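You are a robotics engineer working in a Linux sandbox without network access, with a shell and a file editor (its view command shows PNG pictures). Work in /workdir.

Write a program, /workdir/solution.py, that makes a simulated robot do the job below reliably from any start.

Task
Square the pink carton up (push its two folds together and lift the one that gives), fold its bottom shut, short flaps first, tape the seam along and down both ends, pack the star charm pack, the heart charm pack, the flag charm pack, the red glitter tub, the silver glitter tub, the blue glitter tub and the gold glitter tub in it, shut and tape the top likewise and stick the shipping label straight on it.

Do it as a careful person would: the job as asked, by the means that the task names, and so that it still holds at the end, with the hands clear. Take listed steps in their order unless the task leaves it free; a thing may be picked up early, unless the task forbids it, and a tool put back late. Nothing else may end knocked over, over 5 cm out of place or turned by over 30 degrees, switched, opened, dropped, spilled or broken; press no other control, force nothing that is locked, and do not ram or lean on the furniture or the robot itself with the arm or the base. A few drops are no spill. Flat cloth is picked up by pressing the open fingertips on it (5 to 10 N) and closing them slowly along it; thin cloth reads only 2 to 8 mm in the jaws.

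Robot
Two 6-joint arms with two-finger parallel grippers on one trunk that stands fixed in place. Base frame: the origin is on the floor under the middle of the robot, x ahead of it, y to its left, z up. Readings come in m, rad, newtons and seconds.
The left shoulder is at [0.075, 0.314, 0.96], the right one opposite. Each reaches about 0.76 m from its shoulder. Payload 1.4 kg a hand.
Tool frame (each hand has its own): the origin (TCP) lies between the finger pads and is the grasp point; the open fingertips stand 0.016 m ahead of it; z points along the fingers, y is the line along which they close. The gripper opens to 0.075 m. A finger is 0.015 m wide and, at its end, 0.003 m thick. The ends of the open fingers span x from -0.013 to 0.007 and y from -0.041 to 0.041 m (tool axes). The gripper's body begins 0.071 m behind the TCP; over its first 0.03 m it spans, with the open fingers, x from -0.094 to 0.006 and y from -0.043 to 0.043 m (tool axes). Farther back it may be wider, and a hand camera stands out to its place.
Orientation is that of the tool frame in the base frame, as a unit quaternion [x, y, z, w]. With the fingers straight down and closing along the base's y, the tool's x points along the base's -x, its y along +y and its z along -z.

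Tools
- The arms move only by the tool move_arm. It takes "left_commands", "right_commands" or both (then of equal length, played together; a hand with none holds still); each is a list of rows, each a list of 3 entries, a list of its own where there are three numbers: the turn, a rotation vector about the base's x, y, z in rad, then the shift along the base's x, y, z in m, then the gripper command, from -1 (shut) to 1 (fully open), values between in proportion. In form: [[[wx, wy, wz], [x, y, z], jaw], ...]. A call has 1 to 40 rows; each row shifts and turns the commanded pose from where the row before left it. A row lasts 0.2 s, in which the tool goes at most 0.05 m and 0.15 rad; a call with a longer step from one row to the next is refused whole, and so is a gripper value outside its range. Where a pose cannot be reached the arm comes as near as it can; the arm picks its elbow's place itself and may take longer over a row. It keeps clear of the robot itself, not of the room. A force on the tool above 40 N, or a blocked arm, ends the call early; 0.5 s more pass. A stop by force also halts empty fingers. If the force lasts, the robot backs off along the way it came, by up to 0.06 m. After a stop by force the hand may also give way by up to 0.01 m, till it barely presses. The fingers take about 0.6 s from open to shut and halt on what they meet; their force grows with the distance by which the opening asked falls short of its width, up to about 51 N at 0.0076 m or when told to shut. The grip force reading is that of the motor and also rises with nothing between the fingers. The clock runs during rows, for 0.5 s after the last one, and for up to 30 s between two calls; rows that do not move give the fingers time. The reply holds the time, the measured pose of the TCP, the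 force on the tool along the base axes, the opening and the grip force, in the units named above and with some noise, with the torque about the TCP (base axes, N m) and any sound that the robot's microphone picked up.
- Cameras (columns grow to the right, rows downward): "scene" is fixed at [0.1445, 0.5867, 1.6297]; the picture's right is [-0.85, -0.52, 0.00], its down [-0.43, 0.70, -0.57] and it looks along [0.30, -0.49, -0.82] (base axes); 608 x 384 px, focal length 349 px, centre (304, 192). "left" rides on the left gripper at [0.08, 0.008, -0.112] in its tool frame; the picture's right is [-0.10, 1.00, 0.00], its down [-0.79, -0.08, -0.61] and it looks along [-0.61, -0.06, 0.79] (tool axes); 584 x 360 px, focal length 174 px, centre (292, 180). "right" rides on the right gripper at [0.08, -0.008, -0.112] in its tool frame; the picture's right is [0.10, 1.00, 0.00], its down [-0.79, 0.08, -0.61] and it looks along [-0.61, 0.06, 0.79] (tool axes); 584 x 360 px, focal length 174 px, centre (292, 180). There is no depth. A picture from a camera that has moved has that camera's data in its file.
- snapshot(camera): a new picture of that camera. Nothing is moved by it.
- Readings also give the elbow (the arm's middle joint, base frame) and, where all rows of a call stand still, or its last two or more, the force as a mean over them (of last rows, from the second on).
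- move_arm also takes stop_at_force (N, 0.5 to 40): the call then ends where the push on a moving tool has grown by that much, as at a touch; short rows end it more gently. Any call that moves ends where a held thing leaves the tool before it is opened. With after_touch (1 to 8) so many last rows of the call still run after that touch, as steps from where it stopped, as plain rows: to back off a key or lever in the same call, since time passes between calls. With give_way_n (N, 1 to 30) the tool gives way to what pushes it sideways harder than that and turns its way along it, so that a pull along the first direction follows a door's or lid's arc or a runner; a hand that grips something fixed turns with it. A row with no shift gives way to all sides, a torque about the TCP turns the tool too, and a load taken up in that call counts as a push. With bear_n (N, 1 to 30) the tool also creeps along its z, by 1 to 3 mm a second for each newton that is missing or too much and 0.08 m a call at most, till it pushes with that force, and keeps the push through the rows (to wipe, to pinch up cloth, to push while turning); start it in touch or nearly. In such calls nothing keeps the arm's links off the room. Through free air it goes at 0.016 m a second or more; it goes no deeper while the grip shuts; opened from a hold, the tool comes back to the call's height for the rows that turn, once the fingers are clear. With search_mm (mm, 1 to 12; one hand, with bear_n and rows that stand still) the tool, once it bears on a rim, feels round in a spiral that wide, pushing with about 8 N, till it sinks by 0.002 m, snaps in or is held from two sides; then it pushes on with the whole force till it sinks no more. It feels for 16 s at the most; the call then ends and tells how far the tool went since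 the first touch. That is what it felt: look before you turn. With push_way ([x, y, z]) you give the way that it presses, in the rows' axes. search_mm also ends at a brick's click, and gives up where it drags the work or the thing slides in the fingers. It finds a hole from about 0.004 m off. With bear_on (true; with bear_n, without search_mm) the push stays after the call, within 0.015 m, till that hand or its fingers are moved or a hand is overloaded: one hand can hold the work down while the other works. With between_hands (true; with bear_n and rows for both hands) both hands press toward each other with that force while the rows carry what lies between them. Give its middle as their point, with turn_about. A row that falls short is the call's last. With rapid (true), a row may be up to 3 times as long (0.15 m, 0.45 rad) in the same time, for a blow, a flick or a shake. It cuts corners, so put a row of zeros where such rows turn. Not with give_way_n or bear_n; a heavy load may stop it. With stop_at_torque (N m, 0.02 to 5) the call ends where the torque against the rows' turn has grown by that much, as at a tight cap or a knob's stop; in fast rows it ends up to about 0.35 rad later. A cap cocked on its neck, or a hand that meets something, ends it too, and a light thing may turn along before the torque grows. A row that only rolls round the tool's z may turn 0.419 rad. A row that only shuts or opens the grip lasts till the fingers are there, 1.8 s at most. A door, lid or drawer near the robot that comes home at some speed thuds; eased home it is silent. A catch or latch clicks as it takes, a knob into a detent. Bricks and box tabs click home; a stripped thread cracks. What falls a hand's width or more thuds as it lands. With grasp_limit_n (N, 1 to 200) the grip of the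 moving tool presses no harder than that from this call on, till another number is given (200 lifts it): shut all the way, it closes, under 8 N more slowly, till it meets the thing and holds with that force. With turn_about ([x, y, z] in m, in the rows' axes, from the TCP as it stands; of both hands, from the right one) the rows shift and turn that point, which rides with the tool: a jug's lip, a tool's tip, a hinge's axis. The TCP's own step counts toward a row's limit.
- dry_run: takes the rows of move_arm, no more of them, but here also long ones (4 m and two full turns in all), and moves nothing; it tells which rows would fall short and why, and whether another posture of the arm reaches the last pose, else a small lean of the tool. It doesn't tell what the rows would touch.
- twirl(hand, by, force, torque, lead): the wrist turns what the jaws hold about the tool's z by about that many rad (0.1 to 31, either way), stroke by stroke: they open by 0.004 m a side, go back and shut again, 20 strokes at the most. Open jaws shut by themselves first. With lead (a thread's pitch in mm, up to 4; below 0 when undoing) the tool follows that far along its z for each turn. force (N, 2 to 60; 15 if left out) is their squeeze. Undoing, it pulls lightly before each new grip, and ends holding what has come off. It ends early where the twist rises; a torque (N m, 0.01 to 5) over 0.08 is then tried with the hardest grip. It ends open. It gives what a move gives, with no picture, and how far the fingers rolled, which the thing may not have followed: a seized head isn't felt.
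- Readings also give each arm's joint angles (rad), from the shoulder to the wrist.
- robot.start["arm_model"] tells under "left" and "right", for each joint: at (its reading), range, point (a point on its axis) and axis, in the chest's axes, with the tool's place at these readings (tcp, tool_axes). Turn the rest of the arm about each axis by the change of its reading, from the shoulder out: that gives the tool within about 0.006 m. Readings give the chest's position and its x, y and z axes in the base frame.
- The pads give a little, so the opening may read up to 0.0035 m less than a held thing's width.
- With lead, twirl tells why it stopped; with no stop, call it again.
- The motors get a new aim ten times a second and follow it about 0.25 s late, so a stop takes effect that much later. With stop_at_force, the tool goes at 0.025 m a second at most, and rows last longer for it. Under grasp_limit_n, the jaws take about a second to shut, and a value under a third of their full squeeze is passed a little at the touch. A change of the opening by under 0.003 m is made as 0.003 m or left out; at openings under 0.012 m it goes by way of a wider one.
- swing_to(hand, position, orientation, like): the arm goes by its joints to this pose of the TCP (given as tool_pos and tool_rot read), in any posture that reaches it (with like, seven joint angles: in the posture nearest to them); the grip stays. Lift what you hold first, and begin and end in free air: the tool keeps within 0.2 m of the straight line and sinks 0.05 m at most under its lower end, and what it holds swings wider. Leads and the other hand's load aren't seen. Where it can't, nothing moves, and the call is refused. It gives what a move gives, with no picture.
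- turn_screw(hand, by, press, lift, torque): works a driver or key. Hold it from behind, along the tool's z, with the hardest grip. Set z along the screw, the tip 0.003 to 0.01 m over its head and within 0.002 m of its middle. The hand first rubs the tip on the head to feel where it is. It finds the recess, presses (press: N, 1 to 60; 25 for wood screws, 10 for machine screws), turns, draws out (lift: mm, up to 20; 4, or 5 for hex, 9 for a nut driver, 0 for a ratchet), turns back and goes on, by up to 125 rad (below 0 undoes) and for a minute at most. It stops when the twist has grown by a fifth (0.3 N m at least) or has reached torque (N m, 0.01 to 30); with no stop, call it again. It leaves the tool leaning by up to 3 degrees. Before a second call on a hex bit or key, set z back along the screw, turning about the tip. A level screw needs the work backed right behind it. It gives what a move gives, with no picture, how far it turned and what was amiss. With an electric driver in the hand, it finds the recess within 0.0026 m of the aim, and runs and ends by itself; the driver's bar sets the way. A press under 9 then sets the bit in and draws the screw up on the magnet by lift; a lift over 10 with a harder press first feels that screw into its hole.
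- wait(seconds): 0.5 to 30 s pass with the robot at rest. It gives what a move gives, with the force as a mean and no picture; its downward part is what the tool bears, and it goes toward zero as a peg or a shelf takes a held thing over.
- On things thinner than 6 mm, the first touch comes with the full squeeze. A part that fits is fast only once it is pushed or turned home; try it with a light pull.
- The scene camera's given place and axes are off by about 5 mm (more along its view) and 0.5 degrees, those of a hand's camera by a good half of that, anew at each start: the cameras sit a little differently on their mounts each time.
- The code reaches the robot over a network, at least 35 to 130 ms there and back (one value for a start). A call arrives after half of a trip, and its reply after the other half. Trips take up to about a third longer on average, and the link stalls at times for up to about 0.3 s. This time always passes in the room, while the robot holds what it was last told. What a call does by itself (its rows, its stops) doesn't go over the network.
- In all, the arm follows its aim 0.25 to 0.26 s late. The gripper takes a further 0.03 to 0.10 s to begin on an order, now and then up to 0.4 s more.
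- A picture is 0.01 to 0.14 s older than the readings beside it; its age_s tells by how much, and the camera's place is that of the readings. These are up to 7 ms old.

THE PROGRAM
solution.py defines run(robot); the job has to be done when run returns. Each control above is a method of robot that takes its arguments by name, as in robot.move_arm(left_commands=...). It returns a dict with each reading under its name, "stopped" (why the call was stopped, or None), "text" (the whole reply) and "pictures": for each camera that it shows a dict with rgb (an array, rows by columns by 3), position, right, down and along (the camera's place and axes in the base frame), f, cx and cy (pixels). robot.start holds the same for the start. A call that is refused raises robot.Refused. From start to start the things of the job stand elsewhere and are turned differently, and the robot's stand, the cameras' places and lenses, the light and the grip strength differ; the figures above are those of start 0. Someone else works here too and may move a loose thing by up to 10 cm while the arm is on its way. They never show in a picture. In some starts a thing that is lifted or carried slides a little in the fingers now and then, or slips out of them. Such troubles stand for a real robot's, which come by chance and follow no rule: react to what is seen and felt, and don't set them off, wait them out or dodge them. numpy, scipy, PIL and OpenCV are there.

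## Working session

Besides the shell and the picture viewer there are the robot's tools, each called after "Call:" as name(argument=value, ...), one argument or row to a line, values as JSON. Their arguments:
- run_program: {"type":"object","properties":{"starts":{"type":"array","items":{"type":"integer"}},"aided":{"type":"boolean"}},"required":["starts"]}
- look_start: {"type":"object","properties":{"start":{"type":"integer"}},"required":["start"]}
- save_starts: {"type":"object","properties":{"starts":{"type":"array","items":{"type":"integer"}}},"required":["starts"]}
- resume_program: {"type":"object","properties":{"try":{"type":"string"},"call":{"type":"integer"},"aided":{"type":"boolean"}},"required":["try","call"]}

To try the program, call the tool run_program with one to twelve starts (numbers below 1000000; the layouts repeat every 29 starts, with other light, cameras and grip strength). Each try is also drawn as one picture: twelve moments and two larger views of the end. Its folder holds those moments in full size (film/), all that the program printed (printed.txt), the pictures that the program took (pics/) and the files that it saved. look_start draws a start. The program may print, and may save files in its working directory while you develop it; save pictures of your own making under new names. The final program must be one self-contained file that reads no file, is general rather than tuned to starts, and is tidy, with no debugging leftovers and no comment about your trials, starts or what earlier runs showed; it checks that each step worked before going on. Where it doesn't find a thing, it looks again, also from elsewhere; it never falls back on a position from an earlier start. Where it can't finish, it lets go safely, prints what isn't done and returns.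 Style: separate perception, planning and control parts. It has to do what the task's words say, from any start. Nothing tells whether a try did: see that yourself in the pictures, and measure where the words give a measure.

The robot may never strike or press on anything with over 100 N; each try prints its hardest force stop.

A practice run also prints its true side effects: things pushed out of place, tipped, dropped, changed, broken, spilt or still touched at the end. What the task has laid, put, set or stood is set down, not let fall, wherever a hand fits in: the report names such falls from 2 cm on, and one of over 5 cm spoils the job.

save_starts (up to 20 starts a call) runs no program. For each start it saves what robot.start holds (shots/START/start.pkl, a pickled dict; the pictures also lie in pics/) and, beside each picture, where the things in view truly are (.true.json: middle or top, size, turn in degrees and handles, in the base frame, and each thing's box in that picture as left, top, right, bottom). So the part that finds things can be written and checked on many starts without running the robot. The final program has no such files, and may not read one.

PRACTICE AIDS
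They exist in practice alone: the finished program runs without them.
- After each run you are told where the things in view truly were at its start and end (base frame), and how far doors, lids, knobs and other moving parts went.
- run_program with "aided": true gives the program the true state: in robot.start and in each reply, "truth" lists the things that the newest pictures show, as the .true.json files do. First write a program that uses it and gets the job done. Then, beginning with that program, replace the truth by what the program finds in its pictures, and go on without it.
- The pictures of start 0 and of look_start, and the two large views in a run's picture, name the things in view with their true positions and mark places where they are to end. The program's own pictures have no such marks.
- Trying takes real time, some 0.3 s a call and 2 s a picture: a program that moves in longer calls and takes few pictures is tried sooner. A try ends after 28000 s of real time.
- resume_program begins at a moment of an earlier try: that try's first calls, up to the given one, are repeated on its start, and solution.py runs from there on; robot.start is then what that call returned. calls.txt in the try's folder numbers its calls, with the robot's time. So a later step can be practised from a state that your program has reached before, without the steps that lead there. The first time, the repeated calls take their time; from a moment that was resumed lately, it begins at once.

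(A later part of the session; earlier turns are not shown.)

```bash
cd /workdir; cat prog/f_poses.py | sed -n 1,330p
```

```text
from e_routes import *

# ---------------------------------------------------------------------------------------------------------------------
# Planning: where the hands look from, and where things are put
# ---------------------------------------------------------------------------------------------------------------------

REST = {hand: frame((0.3, 0.42 * SIDE[hand], 0.98), pointing(0, 20)) for hand in HANDS}
# Joint values that show the flat carton under widely different turns of each wrist joint.
CALIBRATION = {"left": [(0.72, -0.03, 2.58, -0.67, 1.26, -1.58), (0.38, -0.25, 2.28, 0.17, 0.86, -0.66),
                        (0.14, 0.72, 1.28, 1.02, 0.6, 0.34), (1.02, 0.94, 1.03, 0.26, 1.57, 1.59),
                        (0.5, 0.13, 2.58, -0.6, 1.26, 1.69), (1.03, 0.69, 0.9, 1.17, 2.18, 0.06),
                        (1.14, 1.27, 0.67, 0.06, 2.15, -0.92)],
               "right": [(-0.32, 0.02, 2.58, -0.75, 1.69, -1.56), (-0.66, 0.07, 2.07, 0.48, 1.0, -0.82),
                         (-0.91, 0.63, 1.66, 0.93, 0.44, -0.46), (-0.12, 0.66, 1.41, 1.22, 1.03, 0.39),
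                         (1.06, 0.61, 1.61, 0.93, 2.56, -0.74), (0.86, 0.36, 1.88, 0.77, 2.56, 1.1),
                         (0.6, 0.0, 2.57, -0.64, 1.84, 1.56)]}
OVER_GOODS = [frame((x, 0.12, z), pointing(0, pitch)) for x, z, pitch in ((0.32, 0.92, 0), (0.46, 0.92, 12), (0.56, 0.93, 26))]
OVER_GUN = [frame((x, -0.56, 0.95), pointing(-20, pitch)) for x, pitch in ((0.36, 8), (0.5, 24))]
UNSURVEYED = FURNITURE + [Solid(frame(), (0.2, -1, 0), (1, 1, 0.83)), Solid(frame(), (0.6, -0.6, 0), (1, 0.1, 1.05))]
HOVER = 0.07 * Z
BRUSHING = -0.6
ACROSS, PACKING, SLANT = -85.0, -78.0, -40.0


@dataclass
class Scene:
    """What is known of the table. `goods` holds what stands on it; `gun` is None while it is in the hand.

    `becoming` holds the other shapes that the carton may have while it is being worked on.
    """

    carton: Carton
    goods: dict
    gun: np.ndarray
    label: Thing
    front: float
    clutter: list
    side: float = 0.28
    packed: tuple = ()
    becoming: tuple = ()

    def solids(self, *without):
        """All obstacles but the named ones."""
        named = {"table": [TABLE_TOP], "carton": [self.carton.solid()], "gun": [] if self.gun is None else Gun.solids(self.gun)}
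        named.update((kind, [thing.solid()]) for kind, thing in self.goods.items())
        return STAND + self.clutter + [solid for name in named if name not in without for solid in named[name]]

    def bench(self):
        """The place, within reach of both hands, at which the carton is worked on."""
        return vec(np.clip(self.front + 0.17, 0.445, 0.5), -0.165)

    def stood(self, carton):
        """The carton as it is to be stood. Without a floor it creeps away and turns a little while its flaps are folded."""
        place, yaw = (self.bench(), PACKING) if carton.floored else (np.minimum(self.bench(), 0.485), ACROSS + 4.5)
        return Carton(place, yaw, carton.lean, floored=carton.floored).folded(right=-20)

    def handover(self):
        """The place beside the carton at which the left hand sets goods down for the right one."""
        return vec(max(0.38, self.front + 0.06), 0.085)

    def working_room(self):
        """What the carton sweeps as it is turned round and over."""
        return [Solid(upright(self.bench(), 0), (-x, -y, 0), (x, y, 0.2)) for x, y in ((0.15, 0.13), (0.09, 0.165))]

    def missing(self):
        return [kind for kind in GOODS if kind not in self.goods and kind not in self.packed]


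def room(hand, *poses):
    return min(ARMS[hand].solve(T)[1] for T in poses)


def spheres_at(hand, T, opening, load=()):
    return balls(hand, ARMS[hand].solve(T)[0], opening, load)


def swept(hand, poses, opening):
    """Boxes round those parts of a hand that come down among the things on the table."""
    low = [ball for T in poses for ball in spheres_at(hand, T, opening) if ball[2] - ball[3] < TABLE + 0.075]
    return [Solid(frame(ball[:3]), -ball[3] - vec(0, 0, 0.012), (ball[3], ball[3], 0.1)) for ball in low]


def fingertips(T, opening):
    """Small obstacles that keep the fingertips from where they are in a pose."""
    return [Solid(T @ frame(TIP + side * opening / 2 * Y), [-0.002] * 3, [0.002] * 3) for side in (1, -1)]


def merit(hand, poses, solids, opening, enough=0.012):
    """How comfortable poses are: 1 when they are well within reach and clear of the solids, under 0 when they are not.

    Down to BRUSHING, only the generous wrapping of the hand is in the way, not the hand itself.
    """
    reach = room(hand, *poses) / 0.25 - 0.2
    if reach < 0:
        return reach - 10
    free = min(clearance(spheres_at(hand, T, opening), solids) for T in poses) / enough + 0.4
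    return min(reach, 1) * np.interp(free, [0, 1, 2.5], [0, 0.93, 1]) if free > 0 else free


def eye(target, distance, R):
    """The pose in which a hand's camera sees a point from a distance, clear of its own fingers."""
    return frame(np.asarray(target) - R @ (vec(0.08, 0, -0.112) + distance * vec(-sin(12), 0, cos(12))), R)


def vantage(hand, carton, solids):
    """A pose from which a hand sees the whole carton from its own side."""
    target = np.vstack(carton.parts()).mean(0)
    options = [eye(target, distance, pointing(-SIDE[hand] * yaw, pitch))
               for distance in (0.38, 0.42, 0.34) for pitch in (35, 45, 25) for yaw in (60, 50, 70, 40)]
    return max(options, key=lambda T: merit(hand, [T], solids, 0.075, 0.02))


def past_far_end(carton, solids):
    """A pose from which the right hand sees the far wall of the shut carton."""
    target = apply(carton.frame(), (LONG / 2 + 0.08, 0, -0.03))
    options = [eye(target, distance, pointing(yaw, pitch, -20)) for yaw in (90, 80, 70) for distance in (0.21, 0.25) for pitch in (35, 45, 25)]
    return max(options, key=lambda T: min(merit("right", [T], solids, 0.075, 0.02), 0.8))


def overhead(place, solids):
    """The hand, and its pose, that sees a place on the table best from nearly straight above."""
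    options = [(hand, eye(vec(*place, TABLE), 0.25, pointing(-SIDE[hand] * yaw, pitch)))
               for pitch in (12, 22, 32, 42) for hand in HANDS for yaw in (15, 45)]
    return max(options, key=lambda option: min(merit(option[0], option[1:], solids, 0.075), 0.6))


def over_carton(hand, carton, solids):
    """A pose from which a hand sees the floor of the open carton."""
    options = [eye(vec(*carton.place, TABLE), distance, pointing(-SIDE[hand] * yaw, pitch))
               for distance in (0.38, 0.35) for pitch in (5, 12, 20) for yaw in (12, 40, 70)]
    return max(options, key=lambda T: merit(hand, [T], solids, 0.075))


def first_in_reach(hand, *poses):
    """The first of the poses that a hand reaches with some room, else the one that it comes nearest to."""
    return max(poses, key=lambda T: min(room(hand, T), 0.08))


def drawn_in(hand, T):
    """A pose in free air, brought a little nearer to the shoulder if it is at the very end of the arm's reach."""
    inward = unit(ARMS[hand].base - backed(T, 0.2)[:3, 3])
    return next((pose for pose in (shifted(T, way * inward) for way in (0, 0.006, 0.012, 0.018)) if room(hand, pose) > 0.1), T)


def retreat(hand, T, top):
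    """Poses that take a hand back from where it works, and up to a height if it reaches that."""
    back = first_in_reach(hand, *(shifted(backed(T, 0.025), vec(-nearer, 0, 0.015)) for nearer in (0, 0.015, 0.03)))
    rise = np.clip(top - back[2, 3], 0.03, 0.2)
    options = [shifted(backed(back, farther), share * rise * Z) for share in (1, 0.6, 0.3) for farther in (0, 0.04)]
    return [pose for pose in (back, next((pose for pose in options if room(hand, pose) > 0.05), back)) if room(hand, pose) > 0] or [T]


def opening_for(thing):
    return min(max(thing.widths()) + 0.024, 0.075)


def hover(T):
    """Above a grasp, and for a slanting one somewhat nearer."""
    return shifted(T, HOVER - 0.02 * T[:3, 2] * [1, 1, 0])


def comfort(hand, thing, T, solids):
    return merit(hand, [T, hover(T)], solids, opening_for(thing))


def best_grasp(hand, thing, solids):
    """The most comfortable way to take a thing from above by two opposite sides, and its merit.

    Far things are taken with the hand slanting, nearer than by their middle, and if need be a little askew.
    """
    yaws = sorted(thing.yaws(), key=lambda yaw: abs(yaw + 25 * SIDE[hand]))
    best = -np.inf, None
    for pitch, askew, worth in ((12, 0, 1), (0, 0, 1), (24, 0, 1), (-15, 0, 1), (36, 0, 0.95), (44, 0, 0.9), (50, 0, 0.8),
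                                (50, 12, 0.5), (50, -12, 0.5), (52, 0, 0.25), (52, 12, 0.2), (52, -12, 0.2)):
        short = (thing.kind.half - 0.016) * np.interp(pitch, [44, 50, 52], [0, 1, 2.2])
        height = np.interp(pitch, [50, 52], [0.0225, 0.025])
        for yaw in yaws:
            if best[0] < worth:
                T = upright(thing.place, yaw + askew) @ frame((-short, 0, height), pointing(0, pitch))
                value = comfort(hand, thing, T, solids)
                best = max(best, (min(value, value * worth), T), key=lambda option: option[0])
    return best[::-1]


def best_release(hand, thing, grasp, places, solids, fits):
    """Where among the places a thing held in a grasp is best set down: the thing as it then stands, and the pose."""
    held, best = inv(upright(thing.place, thing.yaw)) @ grasp, (0.0, None, None)
    for rank, place in enumerate(places):
        worth = 1 - 0.5 * rank / len(places)
        for turn in (0, 15, -15, 30, -30, 45, -45, 60, -60):
            there, T = replace(thing, place=place, yaw=thing.yaw + turn), upright(place, thing.yaw + turn) @ held
            if best[0] < worth and (value := worth * comfort(hand, there, T, solids)) > best[0]:
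                best = max(best, (value * fits(there), there, T), key=lambda option: option[0])
    return best[1:]


def stowing_grasp(thing, solids):
    """The best grasp in which the right hand leans over a thing nearly as it has to inside the carton, and its merit."""
    best = -np.inf, None
    for slack, worth in ((0, 1), (6, 0.8), (-6, 0.8), (11, 0.5), (-11, 0.5)):
        for yaw in thing.yaws():
            if best[0] < worth:
                T = upright(thing.place, yaw) @ frame(Stowage.grip(thing.kind) * Z, pointing(0, slack - Stowage.SLOTS[thing.kind][3]))
                value = comfort("right", thing, T, solids)
                best = max(best, (min(value, value * worth), T), key=lambda option: option[0])
    return best[::-1]


def access(thing, scene):
    """The merit with which a thing can be taken once the carton stands open for packing."""
    solids = STAND + scene.clutter + [Carton(scene.bench(), PACKING, floored=True).folded(near=-27, far=-27).solid()]
    value = best_grasp("left", thing, solids)[1]
    return value if value > 0.3 else max(value, stowing_grasp(thing, solids)[1])


def footprint(thing):
    return np.array([[*thing.place, TABLE + 0.02, thing.kind.half * (1.3 if thing.kind.symmetry else 1)]])


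def free_places(thing, scene, wanted, keep_out):
    """Places on the table with room round them, from the nearest to the one wanted on."""
    places = grid((scene.front + 0.06, -0.1), (scene.front + 0.37, scene.side - 0.045), TABLE + 0.02, 0.015).reshape(-1, 3)
    size = footprint(thing)[0, 3]
    free = np.min([solid.distance(places) for solid in scene.solids("table", thing.kind)], 0) - size
    allowed = np.min([solid.distance(places) for solid in keep_out], 0) > size + 0.008
    cost = np.linalg.norm(places[:, :2] - wanted, axis=1) + 10 * (0.03 - free).clip(0)
    return [places[k, :2] for k in np.argsort(cost) if allowed[k] and free[k] > 0.01][:80]


def gun_grip(way):
    """The tool in the gun's frame: for carrying with a given pitch, or for taping with the camera over the roll."""
    return frame(Gun.GRIP, pointing(180, -28) if way == "taping" else pointing(0, way))


def gun_merit(G, way, scene):
    T = G @ gun_grip(way)
    return merit("right", [T, hover(T)], scene.solids("table", "gun"), 0.06)


def gun_berth(scene, way, taping, keep_out):
    """A place to which the gun can be carried in a grip, out of the way, and if asked for, be taken up for taping."""
    solids, best = scene.solids("table", "gun") + keep_out, (0.1, None)
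    dispenser = Solid(upright((scene.front + 0.27, scene.gun[1, 3] - 0.15), 0), (0, -1, 0), (1, 0, 0.1))
    for x, y, yaw in itertools.product(np.arange(0.03, 0.2, 0.02), np.arange(-0.8, -0.42, 0.02), range(-10, 60, 5)):
        G = upright((scene.front + x, y), yaw, Gun.HEIGHT) @ frame(-Gun.GRIP * [1, 1, 0])
        if room("right", G @ gun_grip("taping" if taping else way)) > 0.2:
            value = min(clearance(Gun.spheres(G), solids + [dispenser]) / 0.03, 1 - 0.3 * gap(G, scene.gun)[0])
            if value > best[0]:
                value *= min(gun_merit(G, grip, scene) for grip in (way, "taping")[:1 + taping])
                best = (value, G) if value > best[0] else best
    return best[1]


# ---------------------------------------------------------------------------------------------------------------------
# Planning: the hands on the carton
# ---------------------------------------------------------------------------------------------------------------------


def fingertip(p, R, at=(0.0, 0.0)):
    """The pose that brings a point of the fingertips' end to p."""
    return frame(p, R) @ frame(-TIP - vec(*at, 0))


def touching(p, normal, R):
    """The pose in which the shut fingertips touch a surface at p."""
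    return fingertip(p - min((TIP_CORNERS - TIP) @ R.T @ normal) * normal, R)


class Folds:
    """Poses at the two folds of the lying carton, by y and z across it; the right fingers cradle theirs as it rises."""

    LEFT, RIGHT, CRADLE, ARM = LONG / 2 + 0.002, -LONG / 2 - SHORT - 0.002, 0.05, SHORT + 0.002

    def __init__(self, carton):
        self.frame = upright(carton.place, carton.yaw + 90)
        self.across, self.hinge = self.frame[:3, 1], vec(-LONG / 2, 0.003)
        self.x, self.pitch, self.ease = np.interp(carton.place[0], [0.35, 0.5], [0.03, -0.02]), 20.0, 0.0
        while self.pitch < 40 and room("left", shifted(self.left(), HOVER)) < 0.25:
            self.pitch += 2
        while self.ease < 1.2 and room("right", shifted(self.right(), HOVER), self.lifting(60)[0]) < 0.12:
            self.ease += 0.1

    def left(self):
        """The left fingertip on the table beside its fold."""
        return self.frame @ fingertip((self.x, self.LEFT + 0.01, 0), pointing(15, self.pitch, -38), (0.007, -0.003))

    def right(self, y=RIGHT - 0.012, z=0.005, angle=0.0):
        """The corner of the right hand's lower finger at a point: to begin with, as high as the notch in the fold."""
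        risen = ramp(angle, 25, 75)
        R = pointing((12 - 8 * self.ease) * (1 - risen), 25 + 2 * self.ease - 10 * risen * (1 - self.ease), self.roll(angle))
        return self.frame @ fingertip((self.x, y, z), R, (-0.008, -self.CRADLE / 2))

    def roll(self, angle):
        return np.interp(angle, [20, 60, 90, 145], vec(35, 45, 45, 20) - self.ease * vec(9, 7, 0, 0))

    def room(self):
        """What the two hands take up beside the folds."""
        return swept("left", [self.left(), shifted(self.left(), 0.02 * self.across)], 0) + \
            swept("right", [self.right(), shifted(self.right(), -0.02 * self.across)], self.CRADLE)

    def feel(self, T):
        """Takes the place of the hinge from the pose in which the right finger touches its fold."""
        fold = apply(inv(self.frame) @ T, TIP + [-0.008, -self.CRADLE / 2, 0])[1:]
        self.hinge = fold + self.ARM * vec(cos(2), -sin(2))

    def lifting(self, angle, out=0.0):
        """The right hand's pose and push when its wall stands at an angle to the table."""
        fold = self.hinge + self.ARM * vec(-cos(angle), sin(angle))
        risen, roll = ramp(angle, 25, 75), self.roll(angle)
        depth = risen * self.CRADLE / 2 / np.tan(np.radians(max(angle, 90) / 2)) - out
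        p = fold + depth * vec(sin(roll), -cos(roll)) - ramp(angle, 60, 90) * self.CRADLE / 2 * vec(cos(roll), sin(roll))
        way = unit(vec(0, *(self.hinge + [LONG, 0] - fold)) if angle <= 100 else vec(0, 0.3, -1))
        return self.right(*p, angle), self.frame[:3, :3] @ way * np.interp(angle, [12, 30, 60, 100, 110], [20, 10, 4, 4, 6])


FLAP_GRIP = frame((-0.055, 0, 0), axes(X, y=-Z))


def upper_flap_grip(carton):
    """Poses in which the right hand takes the near flap of the lying carton's upper wall and bends it up."""
    edge = apply(carton.flap("left"), (0, 0, FLAP))
    R = rot(Z, carton.yaw + 90) @ rot(Y, 50) @ FLAP_GRIP[:3, :3]
    around = frame(edge + 0.018 * R[:, 2] - 0.02 * R[:, 1], R)
    return backed(around, 0.06), around, frame(edge + 0.02 * R[:, 2] + rot(Z, carton.yaw + 90) @ vec(0.012, 0, 0.05), R)


def standing_grip(carton, flare, inward, rise):
    """The hand on that same flap, now the standing carton's right one."""
    hinge = carton.frame() @ frame((0, inward - SHORT / 2 - BOARD / 2, 0.003 + rise))
    return hinge @ frame(R=rot(Z, -90) @ rot(Y, 90 + flare)) @ FLAP_GRIP
```

```bash
cd /workdir; cat prog/f_poses.py | sed -n 330,620p; cat prog/n_label.py
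```

```text
    return hinge @ frame(R=rot(Z, -90) @ rot(Y, 90 + flare)) @ FLAP_GRIP


def partway(carton, goal, s):
    return replace(carton, place=carton.place + s * (goal.place - carton.place), yaw=carton.yaw + s * (goal.yaw - carton.yaw))


def apart(carton, other):
    return np.linalg.norm(carton.place - other.place) > 0.01 or abs(carton.yaw - other.yaw) > 3


def squaring_place(scene):
    """The flat carton, slid as little as gives the hands room at its folds and at its near flap."""
    usual = replace(scene.carton, place=vec(max(0.43, scene.front + 0.15), -0.2), yaw=-90.0)
    for share, margin in ((0, 0.0), (0.5, 0.015), (0.75, 0.015)):
        carton = partway(scene.carton, usual, share)
        left = spheres_at("left", Folds(carton).left(), 0)
        right = np.vstack([spheres_at("right", T, 0.075) for T in upper_flap_grip(replace(carton, lean=6.0))])
        if min(clearance(left, STAND + scene.clutter), clearance(right, STAND) - 0.02) > margin:
            return carton
    return usual


def sliding(carton, hand, height=0.0):
    """A hand's shut fingertips on the flat carton, toward its own side."""
    def pose(pitch, height):
        point = apply(upright(carton.place, carton.yaw + 90), (-0.015, 0.145 * SIDE[hand] - SHORT / 2, 2 * BOARD + height))
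        return touching(point, Z, pointing(-40 * SIDE[hand], pitch))

    return pose(least_pitch(hand, lambda pitch: pose(pitch, 0.06), 20 if hand == "left" else 5), height)


def hinge_axes(carton, side):
    """A wall's outward normal, and the direction along it that leads away from the robot."""
    F = carton.flap(side, 0)
    return F[:3, 1], F[:3, 0] * np.sign(F[0, 0])


def on_flap(carton, side, angle, R, reach, along, out=0.0):
    """The shut fingertips on a flap's outer face, so far from its hinge and so far along it."""
    F = carton.flap(side, angle)
    return touching(apply(F, (0, BOARD / 2 + out, reach)) + along * hinge_axes(carton, side)[1], F[:3, 1], R)


def ramping(carton, side, angle, out=0.0):
    """The sloping flank of the right hand's shut fingers on the edge of a short flap: it bears down on it steeply."""
    normal, along = hinge_axes(carton, side)
    R = axes(-Z + 0.36 * (along + normal), x=normal - 0.25 * along * (side == "near"))
    F, flank = carton.flap(side, angle), R @ vec(-sin(43), 0, -cos(43))
    up = flank / np.linalg.norm(flank - (flank @ along) * along) if flank @ F[:3, 1] < 0 else F[:3, 2]
    lift = BOARD / 2 + out + max(0, -0.015 * R[:, 0] @ F[:3, 1])
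    return fingertip(apply(F, (0, lift, FLAP - 0.001)) - 0.011 * up, R, (-0.008, 0))


def overbending(carton, hand, angle, out=0.0):
    """A hand's shut fingertips on the short flap at its own side; the hand leans further where it has far to reach."""
    side, lean, forward, offset = ("near", 0.65, 0.53, 0.025) if hand == "left" else ("far", 0.47, 0.32, 0.01)
    normal, along = hinge_axes(carton, side)
    skew = 0.3 if hand == "left" else 0.55 * ramp(angle, 85, 10) * max(carton.floored, ramp(carton.yaw, -88, -80))
    for ease in np.arange(0, 0.5, 0.02):
        R = axes(-Z - (lean + ease * ramp(angle, 130, 70)) * normal + (forward + ease) * along, x=normal - skew * along)
        T = on_flap(carton, side, angle, R, 0.065, offset, out)
        if room(hand, T) > 0.25:
            break
    return T


def between_flaps(carton, angle, height=0.0):
    """The open right hand, leaning so that one fingertip lies on the near short flap, the other's flank on the far one's edge."""
    F = carton.frame()
    point = apply(carton.flap("near", angle), (0, BOARD / 2, 0.055)) - 0.032 * F[:3, 1] + height * Z
    return fingertip(point, F[:3, :3] @ rot(Y, 27) @ axes(vec(0, sin(22), -cos(22)), x=-Y), (0.007, 0.0375))


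class FlapGrip:
    """The left hand gripping the long flap at its side by the near end; the hand lies flatter where it has far to reach."""

    def __init__(self, carton):
        self.lean = least_pitch("left", lambda lean: self.pose(carton, carton.angle("left"), 0.06, lean), 66, 0.28)
        self.within_reach = room("left", self.pose(carton, carton.angle("left"), 0.06)) > 0.2

    def pose(self, carton, angle, off=0.0, lean=None):
        F, along, lean = carton.flap("left", angle), carton.frame()[:3, 0], lean or self.lean
        return frame(apply(F, (0.05 + off) * Z) - (0.088 + 0.3 * off) * along, axes(sin(lean) * along - cos(lean) * F[:3, 2], x=-along))


def flap_push(carton, side, angle, rest):
    """The force that holds a long flap at an angle against the spring of its crease."""
    return -carton.flap(side, angle)[:3, 1] * np.clip(0.17 * (angle - rest), 0, 0.06 * max(angle, 0) + 1.2)


def least_pitch(hand, pose, lowest, enough=0.22):
    """The least pitch, from the lowest on, at which a hand has room in pose(pitch)."""
    return next((pitch for pitch in np.arange(lowest, lowest + 24, 1.5) if room(hand, pose(pitch)) > enough), lowest + 24)


def pressing(carton, side, angle, out=0.0, rise=0.0):
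    """A hand's shut fingertips on the long flap at its own side."""
    def pose(pitch):
        R = pointing(carton.yaw - 25, pitch) if side == "left" else pointing(carton.yaw + 15, pitch, np.interp(angle, [0, 90], [42, 35]))
        return shifted(on_flap(carton, side, angle, R, np.interp(angle, [40, 90], [0.063, 0.055]), -0.02, out), rise * Z)

    return pose(least_pitch(side, pose, np.interp(angle, [35, 90], [52, 40]) if side == "left" else 20))


def astride(carton, angle, height=0.0):
    """The left hand's pose and opening when its fingertips bear on both long flaps near their near ends."""
    span = SHORT + BOARD * (1 + cos(angle))
    opening = min(0.075, span - 2 * 0.057 * sin(angle))
    reach = min(FLAP, (span - opening) / 2 / sin(angle))

    def pose(pitch):
        return carton.frame() @ fingertip((-0.075, 0, reach * cos(angle) + BOARD / 2 + height), pointing(-8, pitch), (0.007, 0))

    return pose(least_pitch("left", pose, 37)), opening


def crossing(carton):
    """The left hand's way from the flaps' near ends to beside the seam, round the hand that holds the gun."""
    start, end, R = astride(carton, 90)[0], steadying(carton, 0.025), carton.frame()[:3, :3]
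    return [shifted(start, R @ vec(-0.01, 0.005, 0.012)), shifted(blend(start, end, 0.5), R @ vec(-0.015, 0.02, 0.007)), end]


def steadying(carton, height=0.0):
    """The left hand's shut fingertips on the shut end, beside the tape's way."""
    def pose(pitch):
        return carton.frame() @ touching(vec(-0.025, 0.055, BOARD / 2 + height), Z, pointing(-43, pitch, 0, -47))

    return pose(least_pitch("left", pose, 47))


class Seam:
    """The roller's way up the far wall, along the seam and down the near wall.

    A station is (along, height, the gun's tilt, the slope of the surface), in the carton's frame. `felt` tells for
    each of the three faces how much farther out than it was seen the roller has met it.
    """

    END, TOP, TAIL = LONG / 2 + BOARD + 0.01, BOARD / 2 + 0.01, -0.056
    READY, START = (END + 0.045, 0.0, 74, 90), (END, TAIL, 76, 90)
    RISE = [(END, -0.042, 75, 90), (END, -0.025, 74, 90), (END, -0.006, 72, 90)]
    CREST, ONSET = [(END - 0.003, TOP - 0.005, 71, 45), (END - 0.02, TOP, 70, 0)], [(0.07, TOP, 70, 0), (0.043, TOP, 68, 0)]
    RUN = [(0.0, TOP, 58, 0), (-0.04, TOP, 47, 0), (-0.075, TOP, 39, 0), (-0.106, TOP, 36, 0)]
    BRINK, BEYOND, UNDER = (0.004 - END, TOP, 36, 0), (-END, TOP - 0.003, 36, -90), (-END, -0.009, 36, -90)
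    FALL = [(-END, -0.03, 38, -90), (-END, TAIL, 40, -90)]
    CUT = [(-END, TAIL, 50, -90), (-END, TAIL, 58, -90), (-END, TAIL, 65, -90), (-END, TAIL, 72, -90)]

    def __init__(self, carton):
        self.frame, self.felt = carton.frame(), {90: 0.0, 0: 0.0, -90: 0.0}

    def normal(self, station):
        return self.frame[:3, :3] @ vec(sin(station[3]), 0, cos(station[3]))

    def gun(self, station, out=0.0):
        along, height, tilt, _ = station
        roller = along + self.felt[90] * (along > 0.08) - self.felt[-90] * (along < 0), 0, height + self.felt[0]
        return shifted(self.frame @ frame(roller, rot(Y, tilt) @ rot(X, 90)) @ frame(-Gun.ROLLER), out * self.normal(station))

    def within_reach(self):
        return room("right", *(self.gun(station) @ gun_grip("taping") for station in (self.READY, self.START, *self.CREST))) > 0.12

    def miss(self, station, G):
        """How far the roller of a gun is from a station."""
        return apply(G, Gun.ROLLER) - apply(self.gun(station), Gun.ROLLER)

    def feel(self, station, G):
        """Shifts the way to where the roller has met a face, unless that is too far off to be the carton."""
        miss = self.miss(station, G) @ self.normal(station)
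        if station[3] in self.felt and abs(self.felt[station[3]] + miss) < 0.025:
            self.felt[station[3]] += miss


class Pinch:
    """Both hands' shut fingertips on opposite walls of the carton that stands bottom up: on its sides or on its ends.

    On the ends the tips lie on with their whole edge, whose friction is enough to tilt the lifted carton.
    """

    CARRIED = 46.0

    def __init__(self, ends):
        self.ends = ends
        self.normals = {hand: SIDE[hand] * (-X if ends else Y) for hand in HANDS}
        middle, half = (vec(0, -0.004, -0.038), LONG / 2) if ends else (vec(-0.055, 0, -0.02), SHORT / 2)
        self.middle, self.half = middle, half + BOARD

    def facing(self, hand, yaw, tilt):
        if self.ends:
            lean = 42 if hand == "left" else np.interp(yaw, [-85, -55], [38, 27])
            return pointing(yaw + 90, np.interp(tilt, [0, self.CARRIED, 90], [58, 58 - self.CARRIED, 28]), -SIDE[hand] * lean)
        if hand == "left":
            return pointing(yaw, 55, np.interp(yaw, [-58, -20], [-17, -38]), -45)
        return pointing(yaw, np.interp(yaw, [-58, -20], [-10, 25]), 32, 20)

    def poses(self, carton, out=0.0, tilt=0.0, lift=0.0):
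        """The hands' poses and outward normals, with the carton tilted away from the robot on its farther lower edge."""
        edge = frame((0, SHORT / 2 + BOARD, -carton.depth()))
        F = shifted(carton.frame() @ edge @ frame(R=rot(X, -tilt)) @ inv(edge), lift * Z)
        return {hand: (touching(apply(F, self.middle + (self.half + out) * normal), F[:3, :3] @ normal,
                                self.facing(hand, carton.yaw, tilt)), F[:3, :3] @ normal) for hand, normal in self.normals.items()}


def flaring(carton, hand, angle, off=0.0):
    """A hand's shut fingertips on the inner face of the short flap at its own side, and the push that bends it out."""
    side = "near" if hand == "left" else "far"

    def pose(pitch, F):
        point = apply(F, (0, -BOARD / 2 - off, 0.06)) - 0.01 * hinge_axes(carton, side)[1]
        return touching(point, -F[:3, 1], pointing(carton.yaw + 90 - 25 * (hand == "left"), pitch))

    pitch = least_pitch(hand, lambda pitch: shifted(pose(pitch, carton.flap(side, 15)), 0.045 * Z), 27 if hand == "left" else 15)
    F = carton.flap(side, angle)
    return pose(pitch, F), F[:3, 1] * (0 if off else 1 - 0.06 * angle)


class Stowage:
    """How the goods lie in the carton, in one layer, and how the right hand gets them there between the walls.

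    A slot is (x, y, yaw, the hand's lean along the carton, its lean across it), in the carton's frame.
    """

    SLOTS = dict(zip(GOODS, [(-0.067, 0.034, -10, 22, 14), (0.068, 0.031, 12, 18, 14), (0.001, 0.033, 12, 5, 14),
                             (-0.083, -0.023, 0, 22, 0), (0.083, -0.023, 0, 22, 0), (-0.034, -0.022, 0, 15, 0),
                             (0.034, -0.021, 0, 8, 2)]))
    FLOOR = 2 * BOARD

    @staticmethod
    def grip(kind):
        return 0.025 if kind.symmetry else 0.029

    @classmethod
    def way(cls, carton, kind):
        """Poses from above the flaps down to where the thing is let go."""
        x, y, yaw, lean, roll = cls.SLOTS[kind]
        stations = ((0.8 * x, 0, 0.19), 14), ((0.85 * x, 0.3 * y, 0.09), max(roll, 5)), ((x, 0.9 * y, 0.045), roll), ((x, y, 0.006), roll)
        floor = upright(carton.place, carton.yaw, TABLE + cls.FLOOR + cls.grip(kind))
        return [floor @ frame(p, rot(Z, yaw) @ rot(X, across) @ pointing(180 * (x > 0), -lean)) for p, across in stations]


class Sticker:
    """The label in the left fingers, which pinch its free end, askew if the carton or the reach asks for that.

    Poses are given in the frame of the label as it lies on the feeder, or as it is to lie beside the carton's seam.
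    """

    def __init__(self, scene):
        self.feeder = upright(scene.label.place, wrap(scene.label.yaw, 180), TABLE + LABEL.height)
        solids = [solid for solid in scene.solids() if solid.distance(self.feeder[:3, 3]) > 0.01]
        self.merit = -np.inf
        for askew, dip in itertools.product((-15, -30, -45, -60), (16, 22, 28)):
            T = self.feeder @ self.pinch(dip, askew=askew)
            value = merit("left", [T, backed(T, 0.04)], solids, 0.03)
            if value > self.merit + 0.05:
                self.merit, self.askew, self.dip = value, askew, dip

    @staticmethod
    def place(carton):
        return carton.frame() @ frame((-0.005, 0.037, BOARD / 2))

    def pinch(self, dip, forward=0.0, up=0.0, askew=None):
        R = rot(Y, dip) @ pointing(self.askew if askew is None else askew, 90, 0, 90)
        return fingertip((forward - 0.034, 0, up), R)

    def peeling(self):
        return [self.feeder @ self.pinch(*at) for at in ((self.dip + 6, 0.001, 0.018), (32, 0.006, 0.045), (32, 0.006, 0.085))]

    def laying(self, carton):
        """From above the carton down to where the far part of the label lies on it."""
        return [self.place(carton) @ self.pinch(*at) for at in ((28, 0.009, 0.085), (28, 0.009, 0.045), (24, 0.004, 0.022), (22, 0.001, 0.009))]

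    @classmethod
    def pinning(cls, carton, height=0.0):
        """The right hand's shut fingertips on the label's far half."""
        def pose(pitch, height):
            return cls.place(carton) @ touching(vec(0.018, 0, height), Z, pointing(70, pitch))

        return pose(least_pitch("right", lambda pitch: pose(pitch, 0.09), 22), height)

    @classmethod
    def stroking(cls, carton, along, height=0.0):
        """The left hand's fingertips side by side on the label."""
        def pose(pitch, along, height):
            return cls.place(carton) @ fingertip((along, 0, height), pointing(0, pitch), (0.007, 0))

        return pose(least_pitch("left", lambda pitch: pose(pitch, 0.04, 0.03), 37), along, height)

    @staticmethod
    def anchoring(carton, height=0.0):
        """The right hand's shut fingertips on the other flap, where they keep the carton from being dragged along."""
        return carton.frame() @ touching(vec(0.0, -0.045, BOARD / 2 + height), Z, pointing(15, 15, 32))
from m_pack import *

# ---------------------------------------------------------------------------------------------------------------------
# Control: the label
# ---------------------------------------------------------------------------------------------------------------------


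class Labeller(Worker):
    """Peels the label off its feeder with the left hand and sticks it on the top, along the seam.

    `sticker` is set while the label is in the fingers.
    """

    sticker, laid = None, False

    def take_stock(self):
        """The hands that hold the label."""
        return [] if self.sticker is None else ["left"]

    def peel(self):
        rig = self.rig
        self.go({"right": vantage("right", self.scene.carton, self.scene.solids())})
        self.eyes.label()
        sticker = Sticker(self.scene)
        expect(sticker.merit > BRUSHING, "the label can't be reached")
        T = sticker.feeder @ sticker.pinch(sticker.dip)
        self.go({"left": backed(T, 0.04)}, jaw_for(0.03))
        rig.track({"left": backed(T, 0.018)}, speed=0.08)
        rig.track({"left": T}, speed=0.04)
        rig.move({"left": T})
        rig.move({"left": SHUT}, hold=3)
        rig.move({"left": sticker.peeling()}, speed=0.04)
        expect(not self.eyes.label_on_feeder(), "the label has stayed on its feeder")
        self.sticker = sticker

    def stick(self):
        if self.laid:
            return
        if self.sticker is None:
            self.peel()
        rig, scene, sticker = self.rig, self.scene, self.sticker
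        rig.hands["left"].carry([(0, 0, 0.055, 0.045)])
        self.go({"left": sticker.laying(scene.carton)[0]})
        rig.hands["left"].carry()
        carton = self.eyes.carton(scene.carton, ["right"], lean=2)
        self.go({"right": Sticker.pinning(carton, 0.09)}, SHUT)
        for T in sticker.laying(carton):
            rig.track({"left": T}, speed=0.05)
        rig.track({"right": Sticker.pinning(carton, 0.015)}, speed=0.1)
        rig.move({"right": [Sticker.pinning(carton), -7 * Z]}, speed=0.04, hold=1)
        self.sticker, self.laid = None, True
        rig.move({"left": (shifted(T, 0.004 * Z), jaw_for(0.014))}, hold=2)
        rig.move({"left": backed(shifted(T, 0.004 * Z), 0.035)}, speed=0.03)
        rig.relax()
        rig.move({"left": shifted(backed(T, 0.05), 0.05 * Z), "right": Sticker.pinning(carton, 0.06)}, speed=0.1)

    def smooth(self):
        """Strokes the label down, first near its middle and then near its sides."""
        rig, carton = self.rig, self.scene.carton
        self.go({"left": Sticker.stroking(carton, 0.03, 0.04), "right": Sticker.anchoring(carton, 0.04)}, SHUT)
        rig.track({"right": Sticker.anchoring(carton, 0.01)}, speed=0.1)
        rig.move({"right": [Sticker.anchoring(carton), -16 * Z]}, speed=0.04)
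        rig.correct("right", gain=0.5)
        for opening in (0.014, 0.042):
            rig.track({"left": (Sticker.stroking(carton, 0.04, 0.015), jaw_for(opening))}, speed=0.12)
            rig.move({"left": [(Sticker.stroking(carton, along), -4.5 * Z) for along in (0.04, -0.046)] +
                              [Sticker.stroking(carton, -0.046, 0.025)]}, speed=0.05)
        rig.relax()
        rig.move({"left": Sticker.stroking(carton, -0.046, 0.05), "right": Sticker.anchoring(carton, 0.05)}, speed=0.1)
        carton = self.eyes.carton(carton, lean=2)
        label = self.eyes.label_on(carton)
        expect(label is not None and abs(wrap(label.yaw - carton.yaw, 180)) < 8, "the label is not seen to lie straight on the carton")
```

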